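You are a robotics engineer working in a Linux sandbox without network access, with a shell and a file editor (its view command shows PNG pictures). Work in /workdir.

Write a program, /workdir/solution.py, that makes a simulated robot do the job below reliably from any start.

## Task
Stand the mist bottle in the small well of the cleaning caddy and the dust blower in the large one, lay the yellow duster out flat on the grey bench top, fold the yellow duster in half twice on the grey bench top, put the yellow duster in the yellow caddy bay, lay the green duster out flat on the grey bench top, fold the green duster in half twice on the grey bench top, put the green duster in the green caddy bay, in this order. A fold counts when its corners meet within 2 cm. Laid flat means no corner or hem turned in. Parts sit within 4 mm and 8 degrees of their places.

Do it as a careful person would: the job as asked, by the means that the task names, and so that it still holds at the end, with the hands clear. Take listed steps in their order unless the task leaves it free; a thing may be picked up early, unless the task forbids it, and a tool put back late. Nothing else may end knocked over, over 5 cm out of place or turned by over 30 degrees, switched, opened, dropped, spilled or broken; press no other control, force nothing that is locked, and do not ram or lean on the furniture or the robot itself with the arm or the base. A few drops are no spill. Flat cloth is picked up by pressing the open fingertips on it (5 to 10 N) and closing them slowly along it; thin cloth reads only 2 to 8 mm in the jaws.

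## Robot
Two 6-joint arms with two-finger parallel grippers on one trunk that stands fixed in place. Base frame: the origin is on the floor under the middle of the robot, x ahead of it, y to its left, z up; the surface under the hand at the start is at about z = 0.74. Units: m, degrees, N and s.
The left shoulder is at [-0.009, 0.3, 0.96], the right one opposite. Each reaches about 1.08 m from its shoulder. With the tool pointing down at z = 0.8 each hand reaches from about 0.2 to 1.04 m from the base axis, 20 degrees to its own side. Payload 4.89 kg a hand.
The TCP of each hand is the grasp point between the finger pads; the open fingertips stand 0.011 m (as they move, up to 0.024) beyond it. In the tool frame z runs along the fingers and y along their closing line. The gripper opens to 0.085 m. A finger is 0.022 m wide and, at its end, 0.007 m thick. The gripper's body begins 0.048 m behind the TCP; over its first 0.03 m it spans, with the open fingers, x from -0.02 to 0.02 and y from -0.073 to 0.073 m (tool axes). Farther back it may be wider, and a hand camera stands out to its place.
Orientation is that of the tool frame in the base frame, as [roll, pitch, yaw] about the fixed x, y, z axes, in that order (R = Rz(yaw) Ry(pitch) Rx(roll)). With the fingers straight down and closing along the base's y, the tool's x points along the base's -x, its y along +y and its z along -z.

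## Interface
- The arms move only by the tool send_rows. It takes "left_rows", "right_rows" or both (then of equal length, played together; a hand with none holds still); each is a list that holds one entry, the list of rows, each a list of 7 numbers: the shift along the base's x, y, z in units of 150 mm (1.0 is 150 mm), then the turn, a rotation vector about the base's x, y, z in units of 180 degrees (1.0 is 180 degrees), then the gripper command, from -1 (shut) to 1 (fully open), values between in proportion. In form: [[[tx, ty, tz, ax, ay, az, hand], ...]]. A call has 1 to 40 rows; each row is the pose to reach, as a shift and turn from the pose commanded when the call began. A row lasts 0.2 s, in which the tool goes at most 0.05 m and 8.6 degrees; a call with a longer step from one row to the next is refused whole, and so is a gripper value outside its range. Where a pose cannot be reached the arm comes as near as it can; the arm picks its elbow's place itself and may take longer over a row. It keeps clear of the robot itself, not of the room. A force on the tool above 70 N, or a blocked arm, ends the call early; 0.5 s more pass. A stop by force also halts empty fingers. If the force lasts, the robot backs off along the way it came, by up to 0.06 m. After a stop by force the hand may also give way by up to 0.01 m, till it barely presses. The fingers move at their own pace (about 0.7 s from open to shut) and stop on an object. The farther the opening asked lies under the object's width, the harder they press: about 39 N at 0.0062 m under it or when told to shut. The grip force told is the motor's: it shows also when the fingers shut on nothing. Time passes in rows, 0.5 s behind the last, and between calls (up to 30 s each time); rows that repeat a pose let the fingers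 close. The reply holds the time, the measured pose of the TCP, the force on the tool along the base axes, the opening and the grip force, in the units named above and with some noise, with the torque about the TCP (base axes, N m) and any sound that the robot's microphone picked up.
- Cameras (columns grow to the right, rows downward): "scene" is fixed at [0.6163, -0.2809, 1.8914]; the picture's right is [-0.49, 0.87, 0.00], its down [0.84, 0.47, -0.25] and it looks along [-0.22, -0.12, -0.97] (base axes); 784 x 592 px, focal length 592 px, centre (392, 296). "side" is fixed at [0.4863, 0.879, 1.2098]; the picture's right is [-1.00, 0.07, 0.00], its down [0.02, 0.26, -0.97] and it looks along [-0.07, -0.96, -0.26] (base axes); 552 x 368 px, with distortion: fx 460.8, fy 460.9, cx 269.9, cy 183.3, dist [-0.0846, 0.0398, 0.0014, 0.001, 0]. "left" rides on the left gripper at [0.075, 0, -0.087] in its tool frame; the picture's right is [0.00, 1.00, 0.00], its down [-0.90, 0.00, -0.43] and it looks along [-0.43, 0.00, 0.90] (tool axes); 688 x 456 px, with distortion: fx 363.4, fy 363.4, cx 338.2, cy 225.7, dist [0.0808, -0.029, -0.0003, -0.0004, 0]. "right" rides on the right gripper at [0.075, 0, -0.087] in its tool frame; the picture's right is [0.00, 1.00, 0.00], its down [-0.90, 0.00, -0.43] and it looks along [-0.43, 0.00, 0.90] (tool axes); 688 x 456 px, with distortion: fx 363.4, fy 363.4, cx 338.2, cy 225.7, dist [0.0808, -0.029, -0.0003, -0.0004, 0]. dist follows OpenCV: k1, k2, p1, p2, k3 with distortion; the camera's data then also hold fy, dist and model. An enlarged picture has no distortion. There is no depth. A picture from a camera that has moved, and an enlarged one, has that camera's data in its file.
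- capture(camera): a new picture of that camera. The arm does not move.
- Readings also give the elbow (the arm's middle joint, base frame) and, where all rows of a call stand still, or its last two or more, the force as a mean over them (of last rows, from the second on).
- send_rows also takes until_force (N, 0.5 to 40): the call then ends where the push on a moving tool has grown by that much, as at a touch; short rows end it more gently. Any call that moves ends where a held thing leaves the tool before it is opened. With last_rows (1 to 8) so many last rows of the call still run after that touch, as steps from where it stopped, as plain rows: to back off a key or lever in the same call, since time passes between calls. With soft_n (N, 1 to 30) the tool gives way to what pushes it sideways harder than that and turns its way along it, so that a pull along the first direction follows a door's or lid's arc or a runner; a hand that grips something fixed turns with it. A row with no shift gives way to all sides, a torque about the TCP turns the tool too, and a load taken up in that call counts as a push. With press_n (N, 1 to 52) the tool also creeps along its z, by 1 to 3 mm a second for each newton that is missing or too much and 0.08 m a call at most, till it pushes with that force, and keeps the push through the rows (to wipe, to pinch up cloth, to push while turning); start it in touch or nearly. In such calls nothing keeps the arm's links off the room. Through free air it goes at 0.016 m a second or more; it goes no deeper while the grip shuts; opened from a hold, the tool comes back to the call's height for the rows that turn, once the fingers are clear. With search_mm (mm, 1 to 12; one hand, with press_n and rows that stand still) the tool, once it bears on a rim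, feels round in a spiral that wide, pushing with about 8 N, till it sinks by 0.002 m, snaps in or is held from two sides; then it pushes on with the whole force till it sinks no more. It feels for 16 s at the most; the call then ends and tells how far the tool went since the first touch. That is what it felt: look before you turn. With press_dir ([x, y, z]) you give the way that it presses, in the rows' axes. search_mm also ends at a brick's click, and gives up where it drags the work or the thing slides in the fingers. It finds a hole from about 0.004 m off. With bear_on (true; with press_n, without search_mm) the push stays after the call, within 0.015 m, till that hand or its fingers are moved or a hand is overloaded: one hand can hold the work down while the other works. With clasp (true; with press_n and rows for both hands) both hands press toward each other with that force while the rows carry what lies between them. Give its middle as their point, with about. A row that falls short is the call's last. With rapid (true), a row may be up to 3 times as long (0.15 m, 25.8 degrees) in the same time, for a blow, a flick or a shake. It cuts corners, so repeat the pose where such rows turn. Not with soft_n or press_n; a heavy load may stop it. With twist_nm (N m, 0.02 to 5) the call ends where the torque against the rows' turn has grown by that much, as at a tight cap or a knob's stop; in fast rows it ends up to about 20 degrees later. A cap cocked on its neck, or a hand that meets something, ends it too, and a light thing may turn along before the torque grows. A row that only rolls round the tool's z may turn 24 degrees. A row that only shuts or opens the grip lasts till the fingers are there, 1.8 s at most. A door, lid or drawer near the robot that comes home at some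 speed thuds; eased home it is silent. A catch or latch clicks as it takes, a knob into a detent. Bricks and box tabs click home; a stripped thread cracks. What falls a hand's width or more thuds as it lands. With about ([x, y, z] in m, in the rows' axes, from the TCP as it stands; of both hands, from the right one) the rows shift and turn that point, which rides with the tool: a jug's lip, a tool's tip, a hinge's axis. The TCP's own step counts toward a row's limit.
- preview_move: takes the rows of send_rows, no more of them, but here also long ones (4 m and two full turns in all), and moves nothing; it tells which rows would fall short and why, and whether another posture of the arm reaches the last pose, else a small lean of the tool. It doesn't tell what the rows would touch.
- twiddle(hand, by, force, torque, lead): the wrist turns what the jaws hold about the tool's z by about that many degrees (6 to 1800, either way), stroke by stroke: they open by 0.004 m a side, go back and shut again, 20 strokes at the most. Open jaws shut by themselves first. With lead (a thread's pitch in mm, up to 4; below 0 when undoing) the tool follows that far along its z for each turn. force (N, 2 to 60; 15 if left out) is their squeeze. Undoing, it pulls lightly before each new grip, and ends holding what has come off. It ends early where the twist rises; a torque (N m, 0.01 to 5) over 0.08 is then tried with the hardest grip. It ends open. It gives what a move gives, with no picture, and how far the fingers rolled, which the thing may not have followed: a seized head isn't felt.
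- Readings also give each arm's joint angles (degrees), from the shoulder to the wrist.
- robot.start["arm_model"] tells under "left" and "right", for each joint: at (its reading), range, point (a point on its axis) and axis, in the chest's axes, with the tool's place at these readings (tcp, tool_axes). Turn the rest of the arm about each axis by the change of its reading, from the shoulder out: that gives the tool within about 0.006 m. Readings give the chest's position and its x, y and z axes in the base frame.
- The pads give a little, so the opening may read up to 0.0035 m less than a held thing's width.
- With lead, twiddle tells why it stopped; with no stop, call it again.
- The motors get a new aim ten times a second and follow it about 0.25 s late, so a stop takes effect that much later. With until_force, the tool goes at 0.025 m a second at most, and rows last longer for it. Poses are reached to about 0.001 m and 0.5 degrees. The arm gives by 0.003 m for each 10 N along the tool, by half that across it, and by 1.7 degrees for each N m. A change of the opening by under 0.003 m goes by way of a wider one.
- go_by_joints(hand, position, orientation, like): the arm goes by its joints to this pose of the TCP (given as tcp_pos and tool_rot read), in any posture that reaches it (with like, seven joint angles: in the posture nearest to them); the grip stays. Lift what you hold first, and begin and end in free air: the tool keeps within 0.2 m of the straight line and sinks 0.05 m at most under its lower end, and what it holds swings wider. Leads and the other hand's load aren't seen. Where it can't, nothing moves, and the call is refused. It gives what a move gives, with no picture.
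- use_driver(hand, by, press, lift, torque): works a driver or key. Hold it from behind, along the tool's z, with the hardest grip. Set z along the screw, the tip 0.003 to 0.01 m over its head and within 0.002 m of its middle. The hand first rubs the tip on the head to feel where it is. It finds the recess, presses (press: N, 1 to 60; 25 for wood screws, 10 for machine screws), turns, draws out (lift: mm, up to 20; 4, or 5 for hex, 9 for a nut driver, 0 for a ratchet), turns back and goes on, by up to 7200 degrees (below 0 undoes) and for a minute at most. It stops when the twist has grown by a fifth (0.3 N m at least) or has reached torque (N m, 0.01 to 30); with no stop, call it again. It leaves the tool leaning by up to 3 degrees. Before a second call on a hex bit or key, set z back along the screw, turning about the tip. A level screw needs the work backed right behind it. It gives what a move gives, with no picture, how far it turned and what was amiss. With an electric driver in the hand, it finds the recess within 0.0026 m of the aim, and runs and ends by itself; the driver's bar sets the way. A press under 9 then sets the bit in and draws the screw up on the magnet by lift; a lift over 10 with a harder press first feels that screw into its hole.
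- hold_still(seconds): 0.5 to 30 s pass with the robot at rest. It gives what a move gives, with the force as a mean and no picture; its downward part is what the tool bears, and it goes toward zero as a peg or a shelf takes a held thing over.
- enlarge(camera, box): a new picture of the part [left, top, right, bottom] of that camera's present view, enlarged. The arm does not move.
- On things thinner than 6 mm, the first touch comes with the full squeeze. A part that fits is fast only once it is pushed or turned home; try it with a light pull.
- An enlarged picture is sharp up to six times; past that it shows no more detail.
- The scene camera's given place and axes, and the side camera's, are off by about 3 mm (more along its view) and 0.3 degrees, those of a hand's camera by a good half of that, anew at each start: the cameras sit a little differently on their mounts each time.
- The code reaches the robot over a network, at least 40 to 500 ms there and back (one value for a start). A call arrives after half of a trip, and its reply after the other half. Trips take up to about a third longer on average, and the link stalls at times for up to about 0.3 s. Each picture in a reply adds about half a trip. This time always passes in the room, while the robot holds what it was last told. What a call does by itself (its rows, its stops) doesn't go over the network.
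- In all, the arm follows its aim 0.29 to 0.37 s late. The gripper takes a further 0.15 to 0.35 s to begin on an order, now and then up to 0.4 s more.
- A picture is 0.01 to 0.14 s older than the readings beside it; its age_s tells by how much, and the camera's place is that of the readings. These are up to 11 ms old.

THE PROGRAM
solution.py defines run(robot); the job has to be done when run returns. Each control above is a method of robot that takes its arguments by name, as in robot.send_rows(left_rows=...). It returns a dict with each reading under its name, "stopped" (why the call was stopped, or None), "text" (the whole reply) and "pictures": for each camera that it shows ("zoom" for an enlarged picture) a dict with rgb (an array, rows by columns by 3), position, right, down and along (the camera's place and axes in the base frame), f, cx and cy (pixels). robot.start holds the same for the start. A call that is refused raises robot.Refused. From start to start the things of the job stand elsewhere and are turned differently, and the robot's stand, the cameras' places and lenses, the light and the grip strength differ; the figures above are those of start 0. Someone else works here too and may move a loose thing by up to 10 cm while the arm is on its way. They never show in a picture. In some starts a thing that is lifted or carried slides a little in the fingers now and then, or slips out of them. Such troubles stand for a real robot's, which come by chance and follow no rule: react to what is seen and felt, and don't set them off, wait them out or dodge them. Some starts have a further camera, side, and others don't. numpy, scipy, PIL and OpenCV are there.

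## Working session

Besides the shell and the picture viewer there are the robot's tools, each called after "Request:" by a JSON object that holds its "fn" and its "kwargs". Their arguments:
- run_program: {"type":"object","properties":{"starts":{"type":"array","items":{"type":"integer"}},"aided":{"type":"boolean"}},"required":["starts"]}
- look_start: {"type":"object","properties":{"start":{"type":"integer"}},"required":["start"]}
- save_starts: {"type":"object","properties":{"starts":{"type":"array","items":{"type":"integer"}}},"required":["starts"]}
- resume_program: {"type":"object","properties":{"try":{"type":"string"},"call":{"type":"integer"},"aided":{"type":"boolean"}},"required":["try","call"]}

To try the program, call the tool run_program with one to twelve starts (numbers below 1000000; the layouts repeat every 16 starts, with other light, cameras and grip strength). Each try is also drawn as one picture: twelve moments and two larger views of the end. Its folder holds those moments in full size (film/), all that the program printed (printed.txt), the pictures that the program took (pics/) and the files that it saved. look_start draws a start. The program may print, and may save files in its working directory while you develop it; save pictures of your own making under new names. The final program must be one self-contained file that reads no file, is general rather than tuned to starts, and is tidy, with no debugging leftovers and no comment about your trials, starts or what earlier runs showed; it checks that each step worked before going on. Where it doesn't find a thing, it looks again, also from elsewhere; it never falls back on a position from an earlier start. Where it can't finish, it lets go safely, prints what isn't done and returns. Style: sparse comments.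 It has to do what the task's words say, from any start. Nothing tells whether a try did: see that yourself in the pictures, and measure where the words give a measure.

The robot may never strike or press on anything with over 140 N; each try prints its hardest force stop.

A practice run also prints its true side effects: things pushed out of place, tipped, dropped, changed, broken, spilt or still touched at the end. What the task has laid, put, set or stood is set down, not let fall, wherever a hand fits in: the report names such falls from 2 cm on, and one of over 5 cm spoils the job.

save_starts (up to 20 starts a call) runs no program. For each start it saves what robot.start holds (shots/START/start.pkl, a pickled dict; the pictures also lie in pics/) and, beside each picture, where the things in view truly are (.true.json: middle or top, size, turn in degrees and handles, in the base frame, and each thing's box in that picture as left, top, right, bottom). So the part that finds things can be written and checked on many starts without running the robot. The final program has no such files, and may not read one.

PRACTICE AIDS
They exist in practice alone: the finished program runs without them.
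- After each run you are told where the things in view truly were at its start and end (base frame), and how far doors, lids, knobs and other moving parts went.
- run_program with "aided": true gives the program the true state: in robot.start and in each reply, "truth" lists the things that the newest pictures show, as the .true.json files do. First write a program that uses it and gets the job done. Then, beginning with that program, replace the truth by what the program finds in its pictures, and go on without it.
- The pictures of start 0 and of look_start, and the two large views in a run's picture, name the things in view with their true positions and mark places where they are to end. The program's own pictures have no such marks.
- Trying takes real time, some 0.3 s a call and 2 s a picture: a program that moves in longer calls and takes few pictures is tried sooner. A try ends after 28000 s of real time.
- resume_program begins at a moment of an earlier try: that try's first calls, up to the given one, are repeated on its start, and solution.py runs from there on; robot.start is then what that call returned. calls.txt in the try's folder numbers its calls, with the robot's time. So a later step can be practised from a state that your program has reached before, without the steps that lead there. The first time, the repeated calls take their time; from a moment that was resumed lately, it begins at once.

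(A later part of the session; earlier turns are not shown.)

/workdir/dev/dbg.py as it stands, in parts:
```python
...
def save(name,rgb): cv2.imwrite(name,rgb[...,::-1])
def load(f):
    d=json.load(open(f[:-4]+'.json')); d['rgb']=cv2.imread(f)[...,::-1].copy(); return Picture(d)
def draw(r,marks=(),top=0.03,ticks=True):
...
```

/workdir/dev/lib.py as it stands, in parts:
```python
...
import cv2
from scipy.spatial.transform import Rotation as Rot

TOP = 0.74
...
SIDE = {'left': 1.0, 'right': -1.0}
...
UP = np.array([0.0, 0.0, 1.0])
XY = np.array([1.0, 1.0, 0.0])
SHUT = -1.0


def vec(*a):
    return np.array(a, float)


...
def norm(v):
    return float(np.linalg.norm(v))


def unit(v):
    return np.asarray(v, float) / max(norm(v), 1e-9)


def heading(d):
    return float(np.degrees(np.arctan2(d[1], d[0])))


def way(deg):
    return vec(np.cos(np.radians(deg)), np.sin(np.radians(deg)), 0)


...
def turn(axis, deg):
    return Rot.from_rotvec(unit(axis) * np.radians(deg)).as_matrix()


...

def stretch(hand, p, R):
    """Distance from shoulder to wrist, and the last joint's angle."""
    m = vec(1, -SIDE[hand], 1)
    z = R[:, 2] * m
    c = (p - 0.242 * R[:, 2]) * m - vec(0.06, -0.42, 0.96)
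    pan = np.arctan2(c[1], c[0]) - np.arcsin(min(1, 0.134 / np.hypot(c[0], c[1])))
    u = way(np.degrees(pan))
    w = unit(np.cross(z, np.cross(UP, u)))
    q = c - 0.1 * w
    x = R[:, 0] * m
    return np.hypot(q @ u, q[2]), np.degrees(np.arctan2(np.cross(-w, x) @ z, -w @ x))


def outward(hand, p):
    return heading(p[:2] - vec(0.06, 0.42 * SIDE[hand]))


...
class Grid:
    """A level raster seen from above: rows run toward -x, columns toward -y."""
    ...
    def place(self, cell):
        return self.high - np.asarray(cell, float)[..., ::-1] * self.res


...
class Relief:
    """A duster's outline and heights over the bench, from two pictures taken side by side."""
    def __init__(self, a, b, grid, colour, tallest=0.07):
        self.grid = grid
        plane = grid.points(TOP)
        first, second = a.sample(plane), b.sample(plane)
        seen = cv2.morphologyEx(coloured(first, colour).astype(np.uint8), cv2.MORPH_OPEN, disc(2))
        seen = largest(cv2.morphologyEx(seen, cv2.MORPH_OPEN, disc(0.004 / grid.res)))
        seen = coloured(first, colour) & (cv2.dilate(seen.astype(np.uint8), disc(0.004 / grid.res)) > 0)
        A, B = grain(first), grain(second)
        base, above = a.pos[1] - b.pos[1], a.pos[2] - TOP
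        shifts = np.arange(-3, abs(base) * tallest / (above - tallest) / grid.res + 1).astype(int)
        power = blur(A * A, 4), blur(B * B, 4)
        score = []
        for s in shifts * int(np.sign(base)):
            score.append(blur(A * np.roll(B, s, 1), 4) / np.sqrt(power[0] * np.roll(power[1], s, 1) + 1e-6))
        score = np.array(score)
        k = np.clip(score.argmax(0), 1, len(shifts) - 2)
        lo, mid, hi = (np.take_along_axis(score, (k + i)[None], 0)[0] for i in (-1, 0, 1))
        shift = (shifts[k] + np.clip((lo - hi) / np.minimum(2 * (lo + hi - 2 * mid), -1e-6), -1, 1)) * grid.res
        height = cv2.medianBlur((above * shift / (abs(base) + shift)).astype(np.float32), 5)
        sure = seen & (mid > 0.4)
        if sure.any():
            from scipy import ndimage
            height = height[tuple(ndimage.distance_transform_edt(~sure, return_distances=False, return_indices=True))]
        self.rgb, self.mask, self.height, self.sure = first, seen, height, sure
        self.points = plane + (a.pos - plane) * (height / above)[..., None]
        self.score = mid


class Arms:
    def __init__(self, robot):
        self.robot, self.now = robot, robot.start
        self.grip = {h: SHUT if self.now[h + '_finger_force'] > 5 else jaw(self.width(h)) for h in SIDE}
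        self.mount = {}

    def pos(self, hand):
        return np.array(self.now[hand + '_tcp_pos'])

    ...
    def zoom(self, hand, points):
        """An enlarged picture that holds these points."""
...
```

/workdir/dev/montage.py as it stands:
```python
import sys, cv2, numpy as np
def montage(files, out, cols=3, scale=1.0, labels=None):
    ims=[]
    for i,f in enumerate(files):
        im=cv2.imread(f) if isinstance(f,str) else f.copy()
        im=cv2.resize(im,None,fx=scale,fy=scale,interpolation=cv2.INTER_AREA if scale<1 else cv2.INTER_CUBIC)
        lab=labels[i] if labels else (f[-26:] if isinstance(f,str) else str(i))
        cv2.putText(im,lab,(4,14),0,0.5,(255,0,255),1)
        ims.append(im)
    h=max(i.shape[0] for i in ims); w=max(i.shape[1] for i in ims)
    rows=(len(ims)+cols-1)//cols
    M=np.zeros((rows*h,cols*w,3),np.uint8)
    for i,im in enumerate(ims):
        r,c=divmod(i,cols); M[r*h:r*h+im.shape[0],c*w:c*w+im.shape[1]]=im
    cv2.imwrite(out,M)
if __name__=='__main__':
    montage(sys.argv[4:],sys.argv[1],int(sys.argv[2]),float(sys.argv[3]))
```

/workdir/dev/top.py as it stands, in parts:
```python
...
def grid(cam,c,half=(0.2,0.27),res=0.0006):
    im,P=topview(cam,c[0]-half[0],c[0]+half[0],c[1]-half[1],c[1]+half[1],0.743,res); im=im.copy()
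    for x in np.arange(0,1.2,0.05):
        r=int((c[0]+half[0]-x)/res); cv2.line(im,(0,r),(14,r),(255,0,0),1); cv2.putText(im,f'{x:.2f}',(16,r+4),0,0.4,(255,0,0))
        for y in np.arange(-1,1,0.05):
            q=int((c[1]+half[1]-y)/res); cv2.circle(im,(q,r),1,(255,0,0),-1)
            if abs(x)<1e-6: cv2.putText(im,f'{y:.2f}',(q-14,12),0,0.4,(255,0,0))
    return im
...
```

View /tmp/m.png

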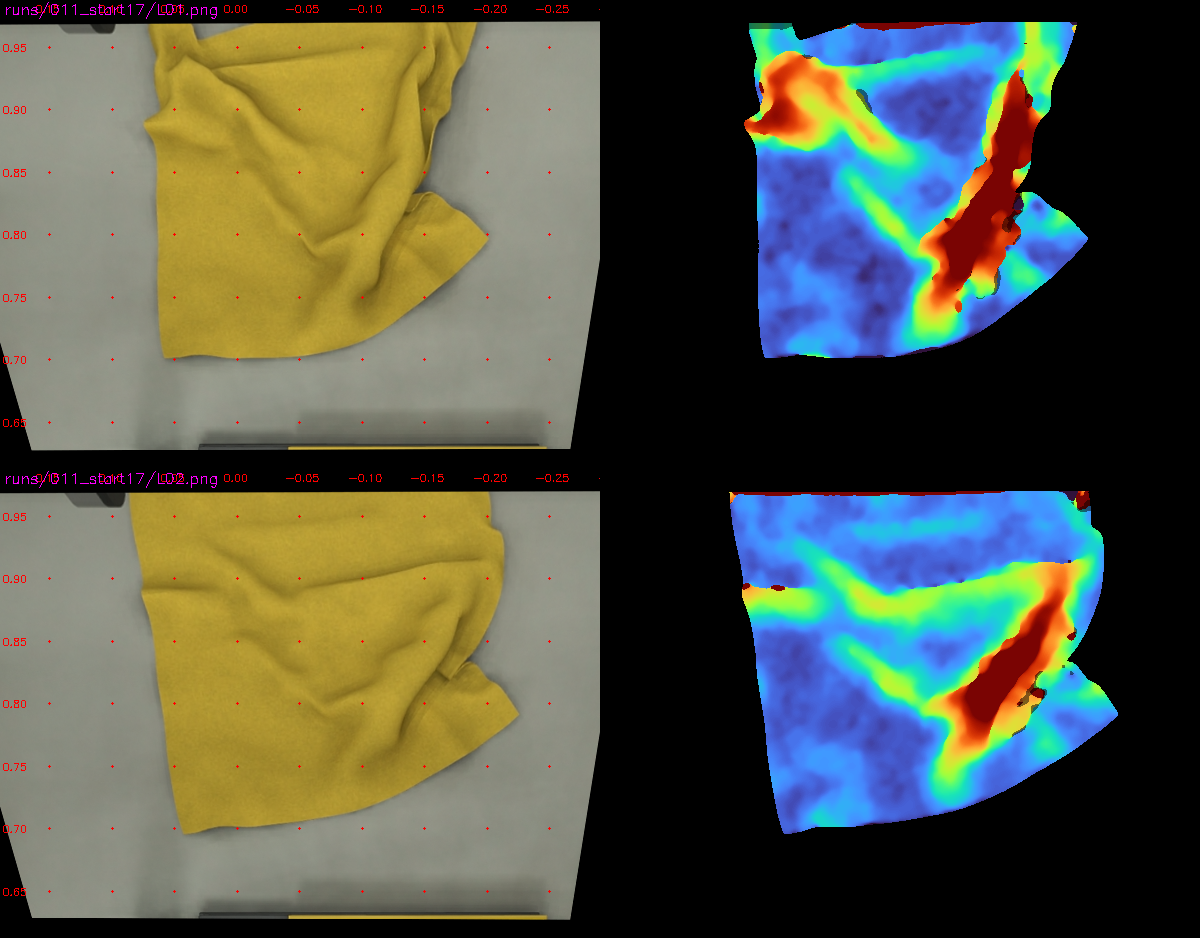

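View /tmp/n.png

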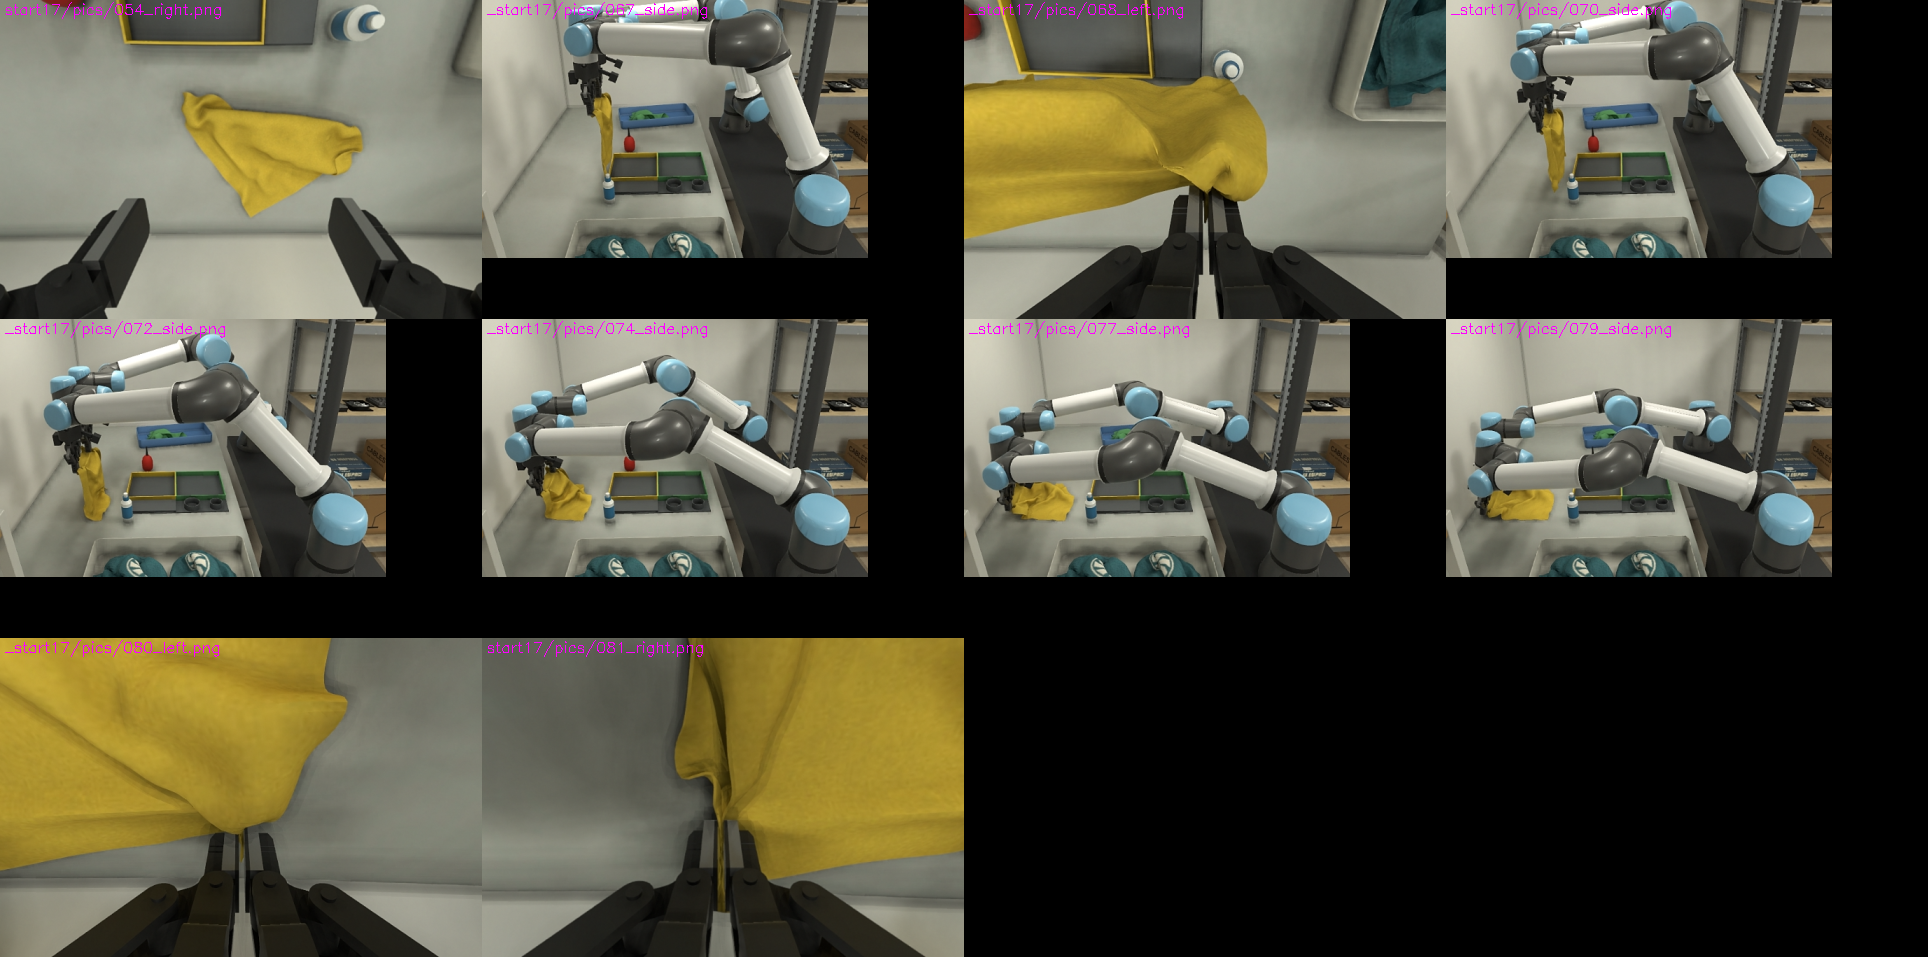

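```bash
cd /workdir; cat runs/005_start1/solution.py | tail -50; python3 dev/montage.py /tmp/m.png 6 0.55 runs/005_start*/top?.png
```

```text
import sys; sys.path.insert(0,'/workdir/dev')
from base import *
def run(robot):
    b=Bot(robot); S=start_no(); h='right'
    bx,by,_=b.thing('grey bench top')['top']; X=bx+0.2
    def rep(tag): b.log(tag,b.state(h))
    def pinch(p,yaw,w,floor,mode):
        R=reach(h,V(p[0],p[1],0.77),yaw)
        b.move(right=[(V(p[0],p[1],0.88),R,G(w)),(V(p[0],p[1],floor+tip(w)+0.015),None)])
        b.move(right=[(V(p[0],p[1],floor),None)],until_force=4,speed=0.02); rep('touch')
        if mode==0:
            b.jaws(h,0,rows=1,press_n=7)
        elif mode==1:
            q=b.pos(h); R=b.rot(h); ws=np.linspace(w,0,int(w/0.005)+1)[1:]
            b.path({h:[(q+V(0,0,tip(x)-tip(w)-0.001),R,G(x)) for x in ws]+[(q+V(0,0,tip(0)-tip(w)-0.001),R,-1)]*2})
        else:
            b.jaws(h,w,rows=2,press_n=7); rep('pressed')
            q=b.pos(h); R=b.rot(h); ws=np.linspace(w,0,int(w/0.005)+1)[1:]
            b.path({h:[(q+V(0,0,tip(x)-tip(w)),R,G(x)) for x in ws]},press_n=7)
        rep('pinch')
        b.move(right=[(V(p[0],p[1],0.85),None)],speed=0.15); rep('lift')
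    def hang_and_lay(y0,dy,n):
        top=V(X,y0,1.2); R=reach(h,top,0)
        q=b.pos(h)
        b.move(right=[(V(q[0],q[1],1.1),reach(h,V(q[0],q[1],1.1),0)),(top,R)]); rep('up')
        b.see('left')
        b.path({h:[(top+V(0,0,d),R,-1) for d in [-.12,-.12,0,0]*3]},rapid=True); rep('shaken')
        b.see('left')
        m=V(X,y0+dy*0.45,0.785)
        b.move(right=[(m,reach(h,m,0)),(m+V(0,dy*0.05,0),None)],speed=0.2); rep('laid')
        b.jaws(h,0.06)
        v=V(X-0.1,y0+dy*0.3,1.08)
        b.move(right=[(b.pos(h)+V(0,0,0.08),None,1),(v,reach(h,v,0))])
        cam=b.see(h); im,P=topview(cam,X-0.2,X+0.2,y0+dy*0.3-0.3,y0+dy*0.3+0.3,0.745)
        save(f'top{n}.png',im)
        m=biggest(cmask(im,'yellow')*(P[...,0]>bx+0.045),5); pts=P[m>0]
        e=pts[np.argmin(pts[:,1]*dy)]; near=pts[np.linalg.norm(pts-e,axis=1)<0.05]
        d=unit(near.mean(0)-e); b.log('area',m.sum()/1e6,e,d)
        return e,d
    m=np.array(b.thing('yellow duster')['centre'])
    b.move(left=[(V(.62,.3,1.15),None),(V(.7,.25,1.05),down(-75,55))])
    pinch(m,0,0.07,0.745,S%3)
    e,d=hang_and_lay(-0.38,1,0)
    for n,(y0,dy) in enumerate([(-0.38,1),(-0.38,1)]):
        yaw=np.degrees(np.arctan2(d[1],d[0]))-90
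        yaw=(yaw+90)%180-90
        pinch(e+d*0.02,yaw,0.06,0.74,S%3)
        e,d=hang_and_lay(y0,dy,n+1)
```

View /tmp/m.png

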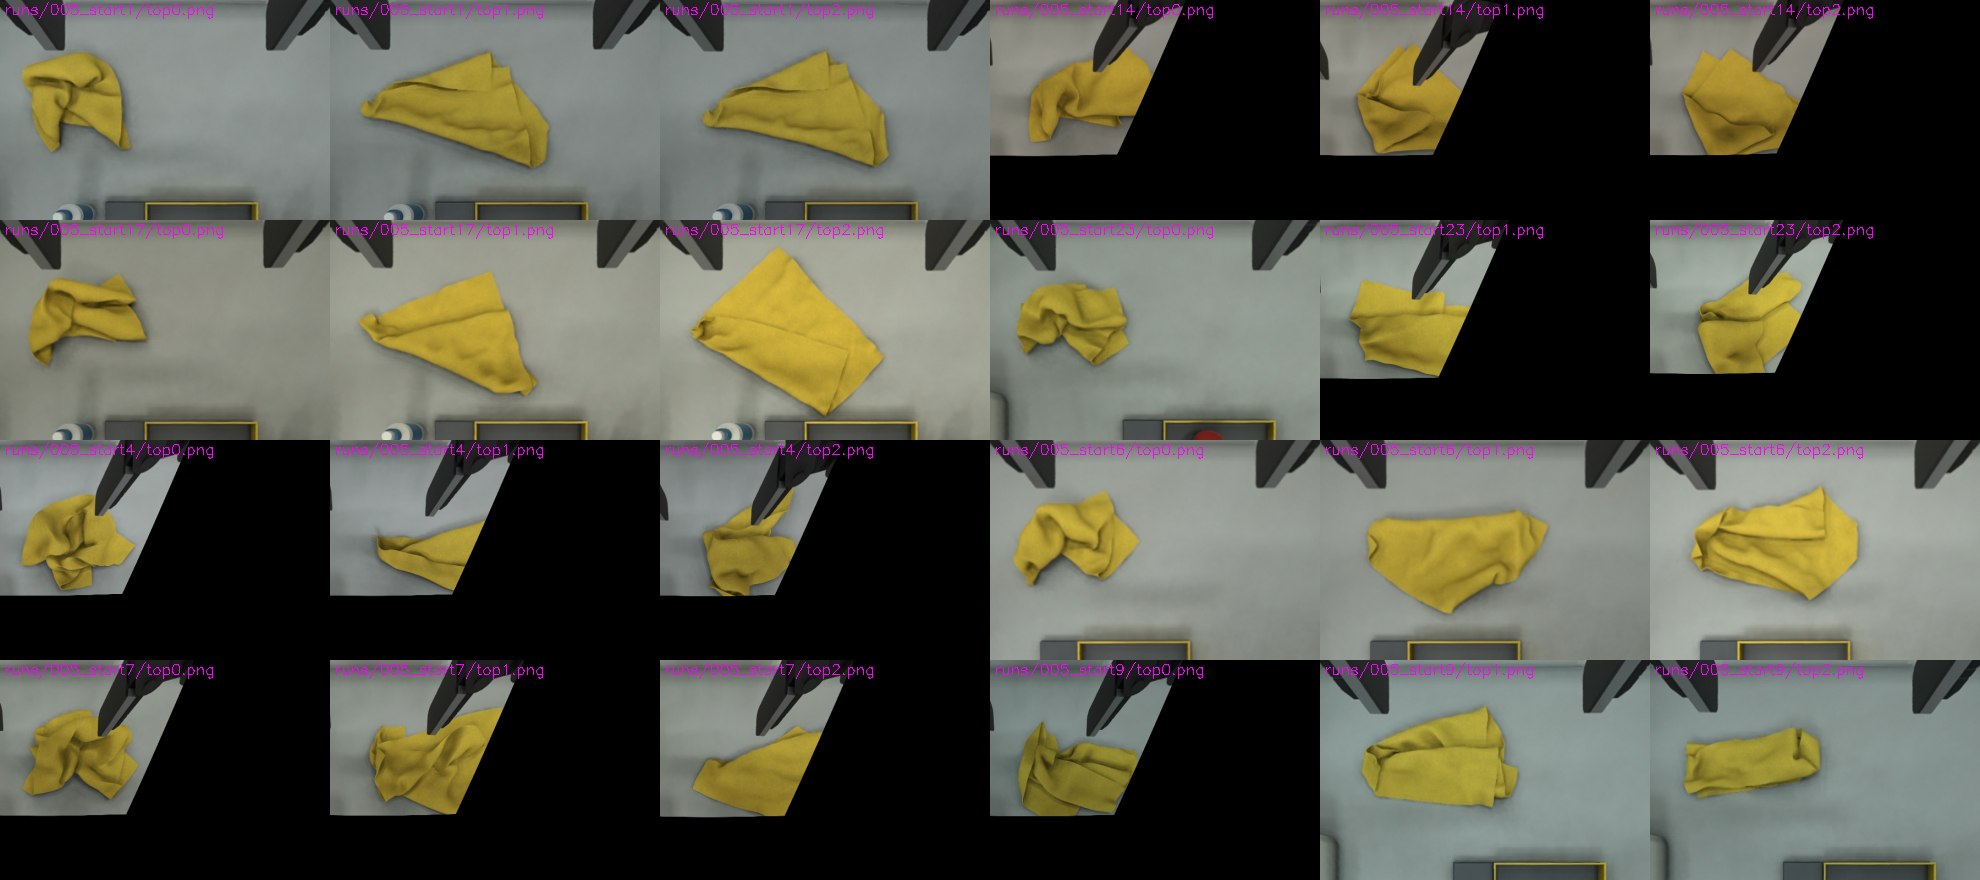

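```bash
cd /workdir; df -h /workdir | tail -1; python3 - <<'E'
import re
s=open('dev/lib.py').read()
old=s[s.index('def stretch(hand'):s.index('def outward(hand')]
new='''def wrist(hand, p, R):
    """The wrist's three joints from the tool back, the distance from the shoulder, and the last joint's angle."""
    m = vec(1, -SIDE[hand], 1)
    z, x = R[:, 2] * m, R[:, 0] * m
    c = (p - 0.242 * R[:, 2]) * m - SHOULDER
    pan = np.arctan2(c[1], c[0]) - np.arcsin(min(1, 0.134 / np.hypot(c[0], c[1])))
    across = vec(-np.sin(pan), np.cos(pan), 0)
    w = unit(cross(z, across))
    joints = np.array([c, c - 0.1 * w, c - 0.1 * w - 0.134 * across])
    return (joints + SHOULDER) * m, norm(joints[2]), np.degrees(np.arctan2(cross(-w, x) @ z, -w @ x))


def stretch(hand, p, R):
    return wrist(hand, p, R)[1:]


def body(hand, p, R, opening=0.0):
    """Balls (x, y, z, radius) that stand for a gripper, its wrist and its forearm."""
    w = opening / 2
    local = [(0, s * (w + 0.004), z, 0.012) for s in (-1, 1) for z in (0.005, -0.015)]
    local += [(0, s * (0.022 + 0.6 * w), z, 0.022) for s in (-1, 1) for z in (-0.045, -0.075)]
    local += [(0, 0, z, 0.045) for z in (-0.105, -0.14, -0.18, -0.22, -0.26)] + [(0.08, 0, -0.1, 0.028)]
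    local = np.array(local)
    joints, span, _ = wrist(hand, p, R)
    shoulder = SHOULDER * vec(1, -SIDE[hand], 1)
    u = unit(joints[2] - shoulder)
    bend = np.sqrt(max(0.0, 0.409 ** 2 - (span / 2) ** 2))
    chain = [*joints, (joints[2] + shoulder) / 2 + bend * unit(UP - u[2] * u)]
    links = np.vstack([np.linspace(a, b, n, endpoint=False) for a, b, n in zip(chain, chain[1:], (2, 3, 7))])
    return np.vstack([np.c_[p + local[:, :3] @ R.T, local[:, 3]], np.c_[links, np.full(len(links), 0.052)]])


def gap(a, b):
    return float((np.linalg.norm(a[:, None, :3] - b[None, :, :3], axis=2) - a[:, None, 3] - b[None, :, 3]).min())


class Box:
    """An upright block on the bench."""

    def __init__(self, middle, size, yaw, top):
        self.middle, self.half, self.top = at(middle, 0), vec(*size) / 2, top
        self.axes = np.array([way(yaw), way(yaw + 90)])

    def gap(self, balls):
        out = np.maximum(np.abs((balls[:, :3] - self.middle) @ self.axes.T) - self.half, 0)
        return float((np.hypot(np.linalg.norm(out, axis=1), np.maximum(balls[:, 2] - self.top, 0)) - balls[:, 3]).min())


'''
s=s.replace(old,new)
s=s.replace("SHUT = -1.0\n","SHUT = -1.0\nSHOULDER = np.array([0.06, -0.42, 0.96])\n")
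s=s.replace("def heading(d):","def cross(a, b):\n    return vec(a[1] * b[2] - a[2] * b[1], a[2] * b[0] - a[0] * b[2], a[0] * b[1] - a[1] * b[0])\n\n\ndef heading(d):")
s=s.replace("""    return Rot.from_rotvec(unit(axis) * np.radians(deg)).as_matrix()""","""    return cv2.Rodrigues(unit(axis) * np.radians(deg))[0]""")
s=s.replace("            from scipy import ndimage\n","").replace("from scipy.spatial","from scipy import ndimage\nfrom scipy.spatial")
s=s.replace("class Arms:",'''class Outline:
    """A relief's rim in steps of 2 mm, anticlockwise from above, with its bends and how thick it is."""
    STEP = 0.002

    def __init__(self, relief):
        self.relief = relief
        res = relief.grid.res
        rim = max(cv2.findContours(relief.mask.astype(np.uint8), cv2.RETR_EXTERNAL, cv2.CHAIN_APPROX_NONE)[0], key=len)
        rim = ndimage.gaussian_filter1d(rim[:, 0].astype(float), 1.5, axis=0, mode='wrap')
        s = np.r_[0, np.cumsum(np.linalg.norm(np.roll(rim, -1, 0) - rim, axis=1))] * res
        t = np.arange(0, s[-1], self.STEP)
        self.cells = np.stack([np.interp(t, s, np.r_[rim[:, k], rim[0, k]]) for k in (0, 1)], 1)
        flat = np.c_[relief.grid.place(self.cells), np.full(len(t), TOP)]
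        self.n = len(t)
        along = np.roll(flat, -4, 0) - np.roll(flat, 4, 0)
        self.inward = np.cross(UP, along / np.linalg.norm(along, axis=1, keepdims=True))
        depths = np.arange(0.003, 0.031, 0.002)
        self.profile = relief.at(flat[:, None] + self.inward[:, None] * depths[:, None])
        edge = ndimage.median_filter(self.profile[:, 0], 7, mode='wrap')
        self.xy = (flat + (relief.eye - flat) * (edge / (relief.eye[2] - TOP))[:, None]) * XY
        self.thick = ndimage.median_filter(self.profile[:, :6].max(1), 5, mode='wrap')
        self.bend = self.turning(8)

    def turning(self, k):
        a, b = self.xy - np.roll(self.xy, k, 0), np.roll(self.xy, -k, 0) - self.xy
        return np.degrees(np.arctan2(np.cross(a, b)[:, 2], (a * b).sum(1)))

    def peaks(self, least=45):
        return np.flatnonzero((self.bend > least) & (self.bend == ndimage.maximum_filter1d(self.bend, 15, mode='wrap')))

    def part(self, i, n, sense=1):
        return (i + sense * np.arange(n)) % self.n


class Arms:''')
s=s.replace("""        self.score = mid
""","""        self.score, self.eye = mid, a.pos

    def at(self, points):
        \"\"\"Heights where these points of the bench are seen.\"\"\"
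        cell = self.grid.cell(points)
        return ndimage.map_coordinates(self.height, [cell[..., 1], cell[..., 0]], order=1, mode='nearest')
""")
open('dev/lib.py','w').write(s)
E
ls runs/011_start17/pics | grep zoom.png; cat > dev/ol_t.py <<'E'
from dbg import *
ims=[]
for d,i,j in (('010',62,66),('011',86,88),('011',99,101)):
    import glob
    fs=sorted(glob.glob(f'runs/{d}_start17/pics/*zoom.png'))
    if d=='010': f=[fs[1],fs[3]]
    else: f=fs[:2] if i==86 else fs[2:]
    r=Relief(load(f[0]),load(f[1]),Grid((0.62,-0.27),(0.99,0.17),0.0008),'yellow')
    o=Outline(r); m=[]
    for k in range(0,o.n,2): m.append(('l',o.xy[k],o.xy[k]-o.inward[k]*0.004,(0,255,0) if o.thick[k]<0.0065 else (0,0,255) if o.thick[k]<0.01 else (255,0,0)))
    for k in o.peaks(): m.append(('t',o.xy[k],f'{o.bend[k]:.0f}'))
    ims.append(draw(r,m))
save('/tmp/m.png',np.vstack(ims))
E
python3 dev/ol_t.py
```

```text
/dev/vda        252G  1.6G   80G   2% /
087_zoom.png
089_zoom.png
102_zoom.png
104_zoom.png
```

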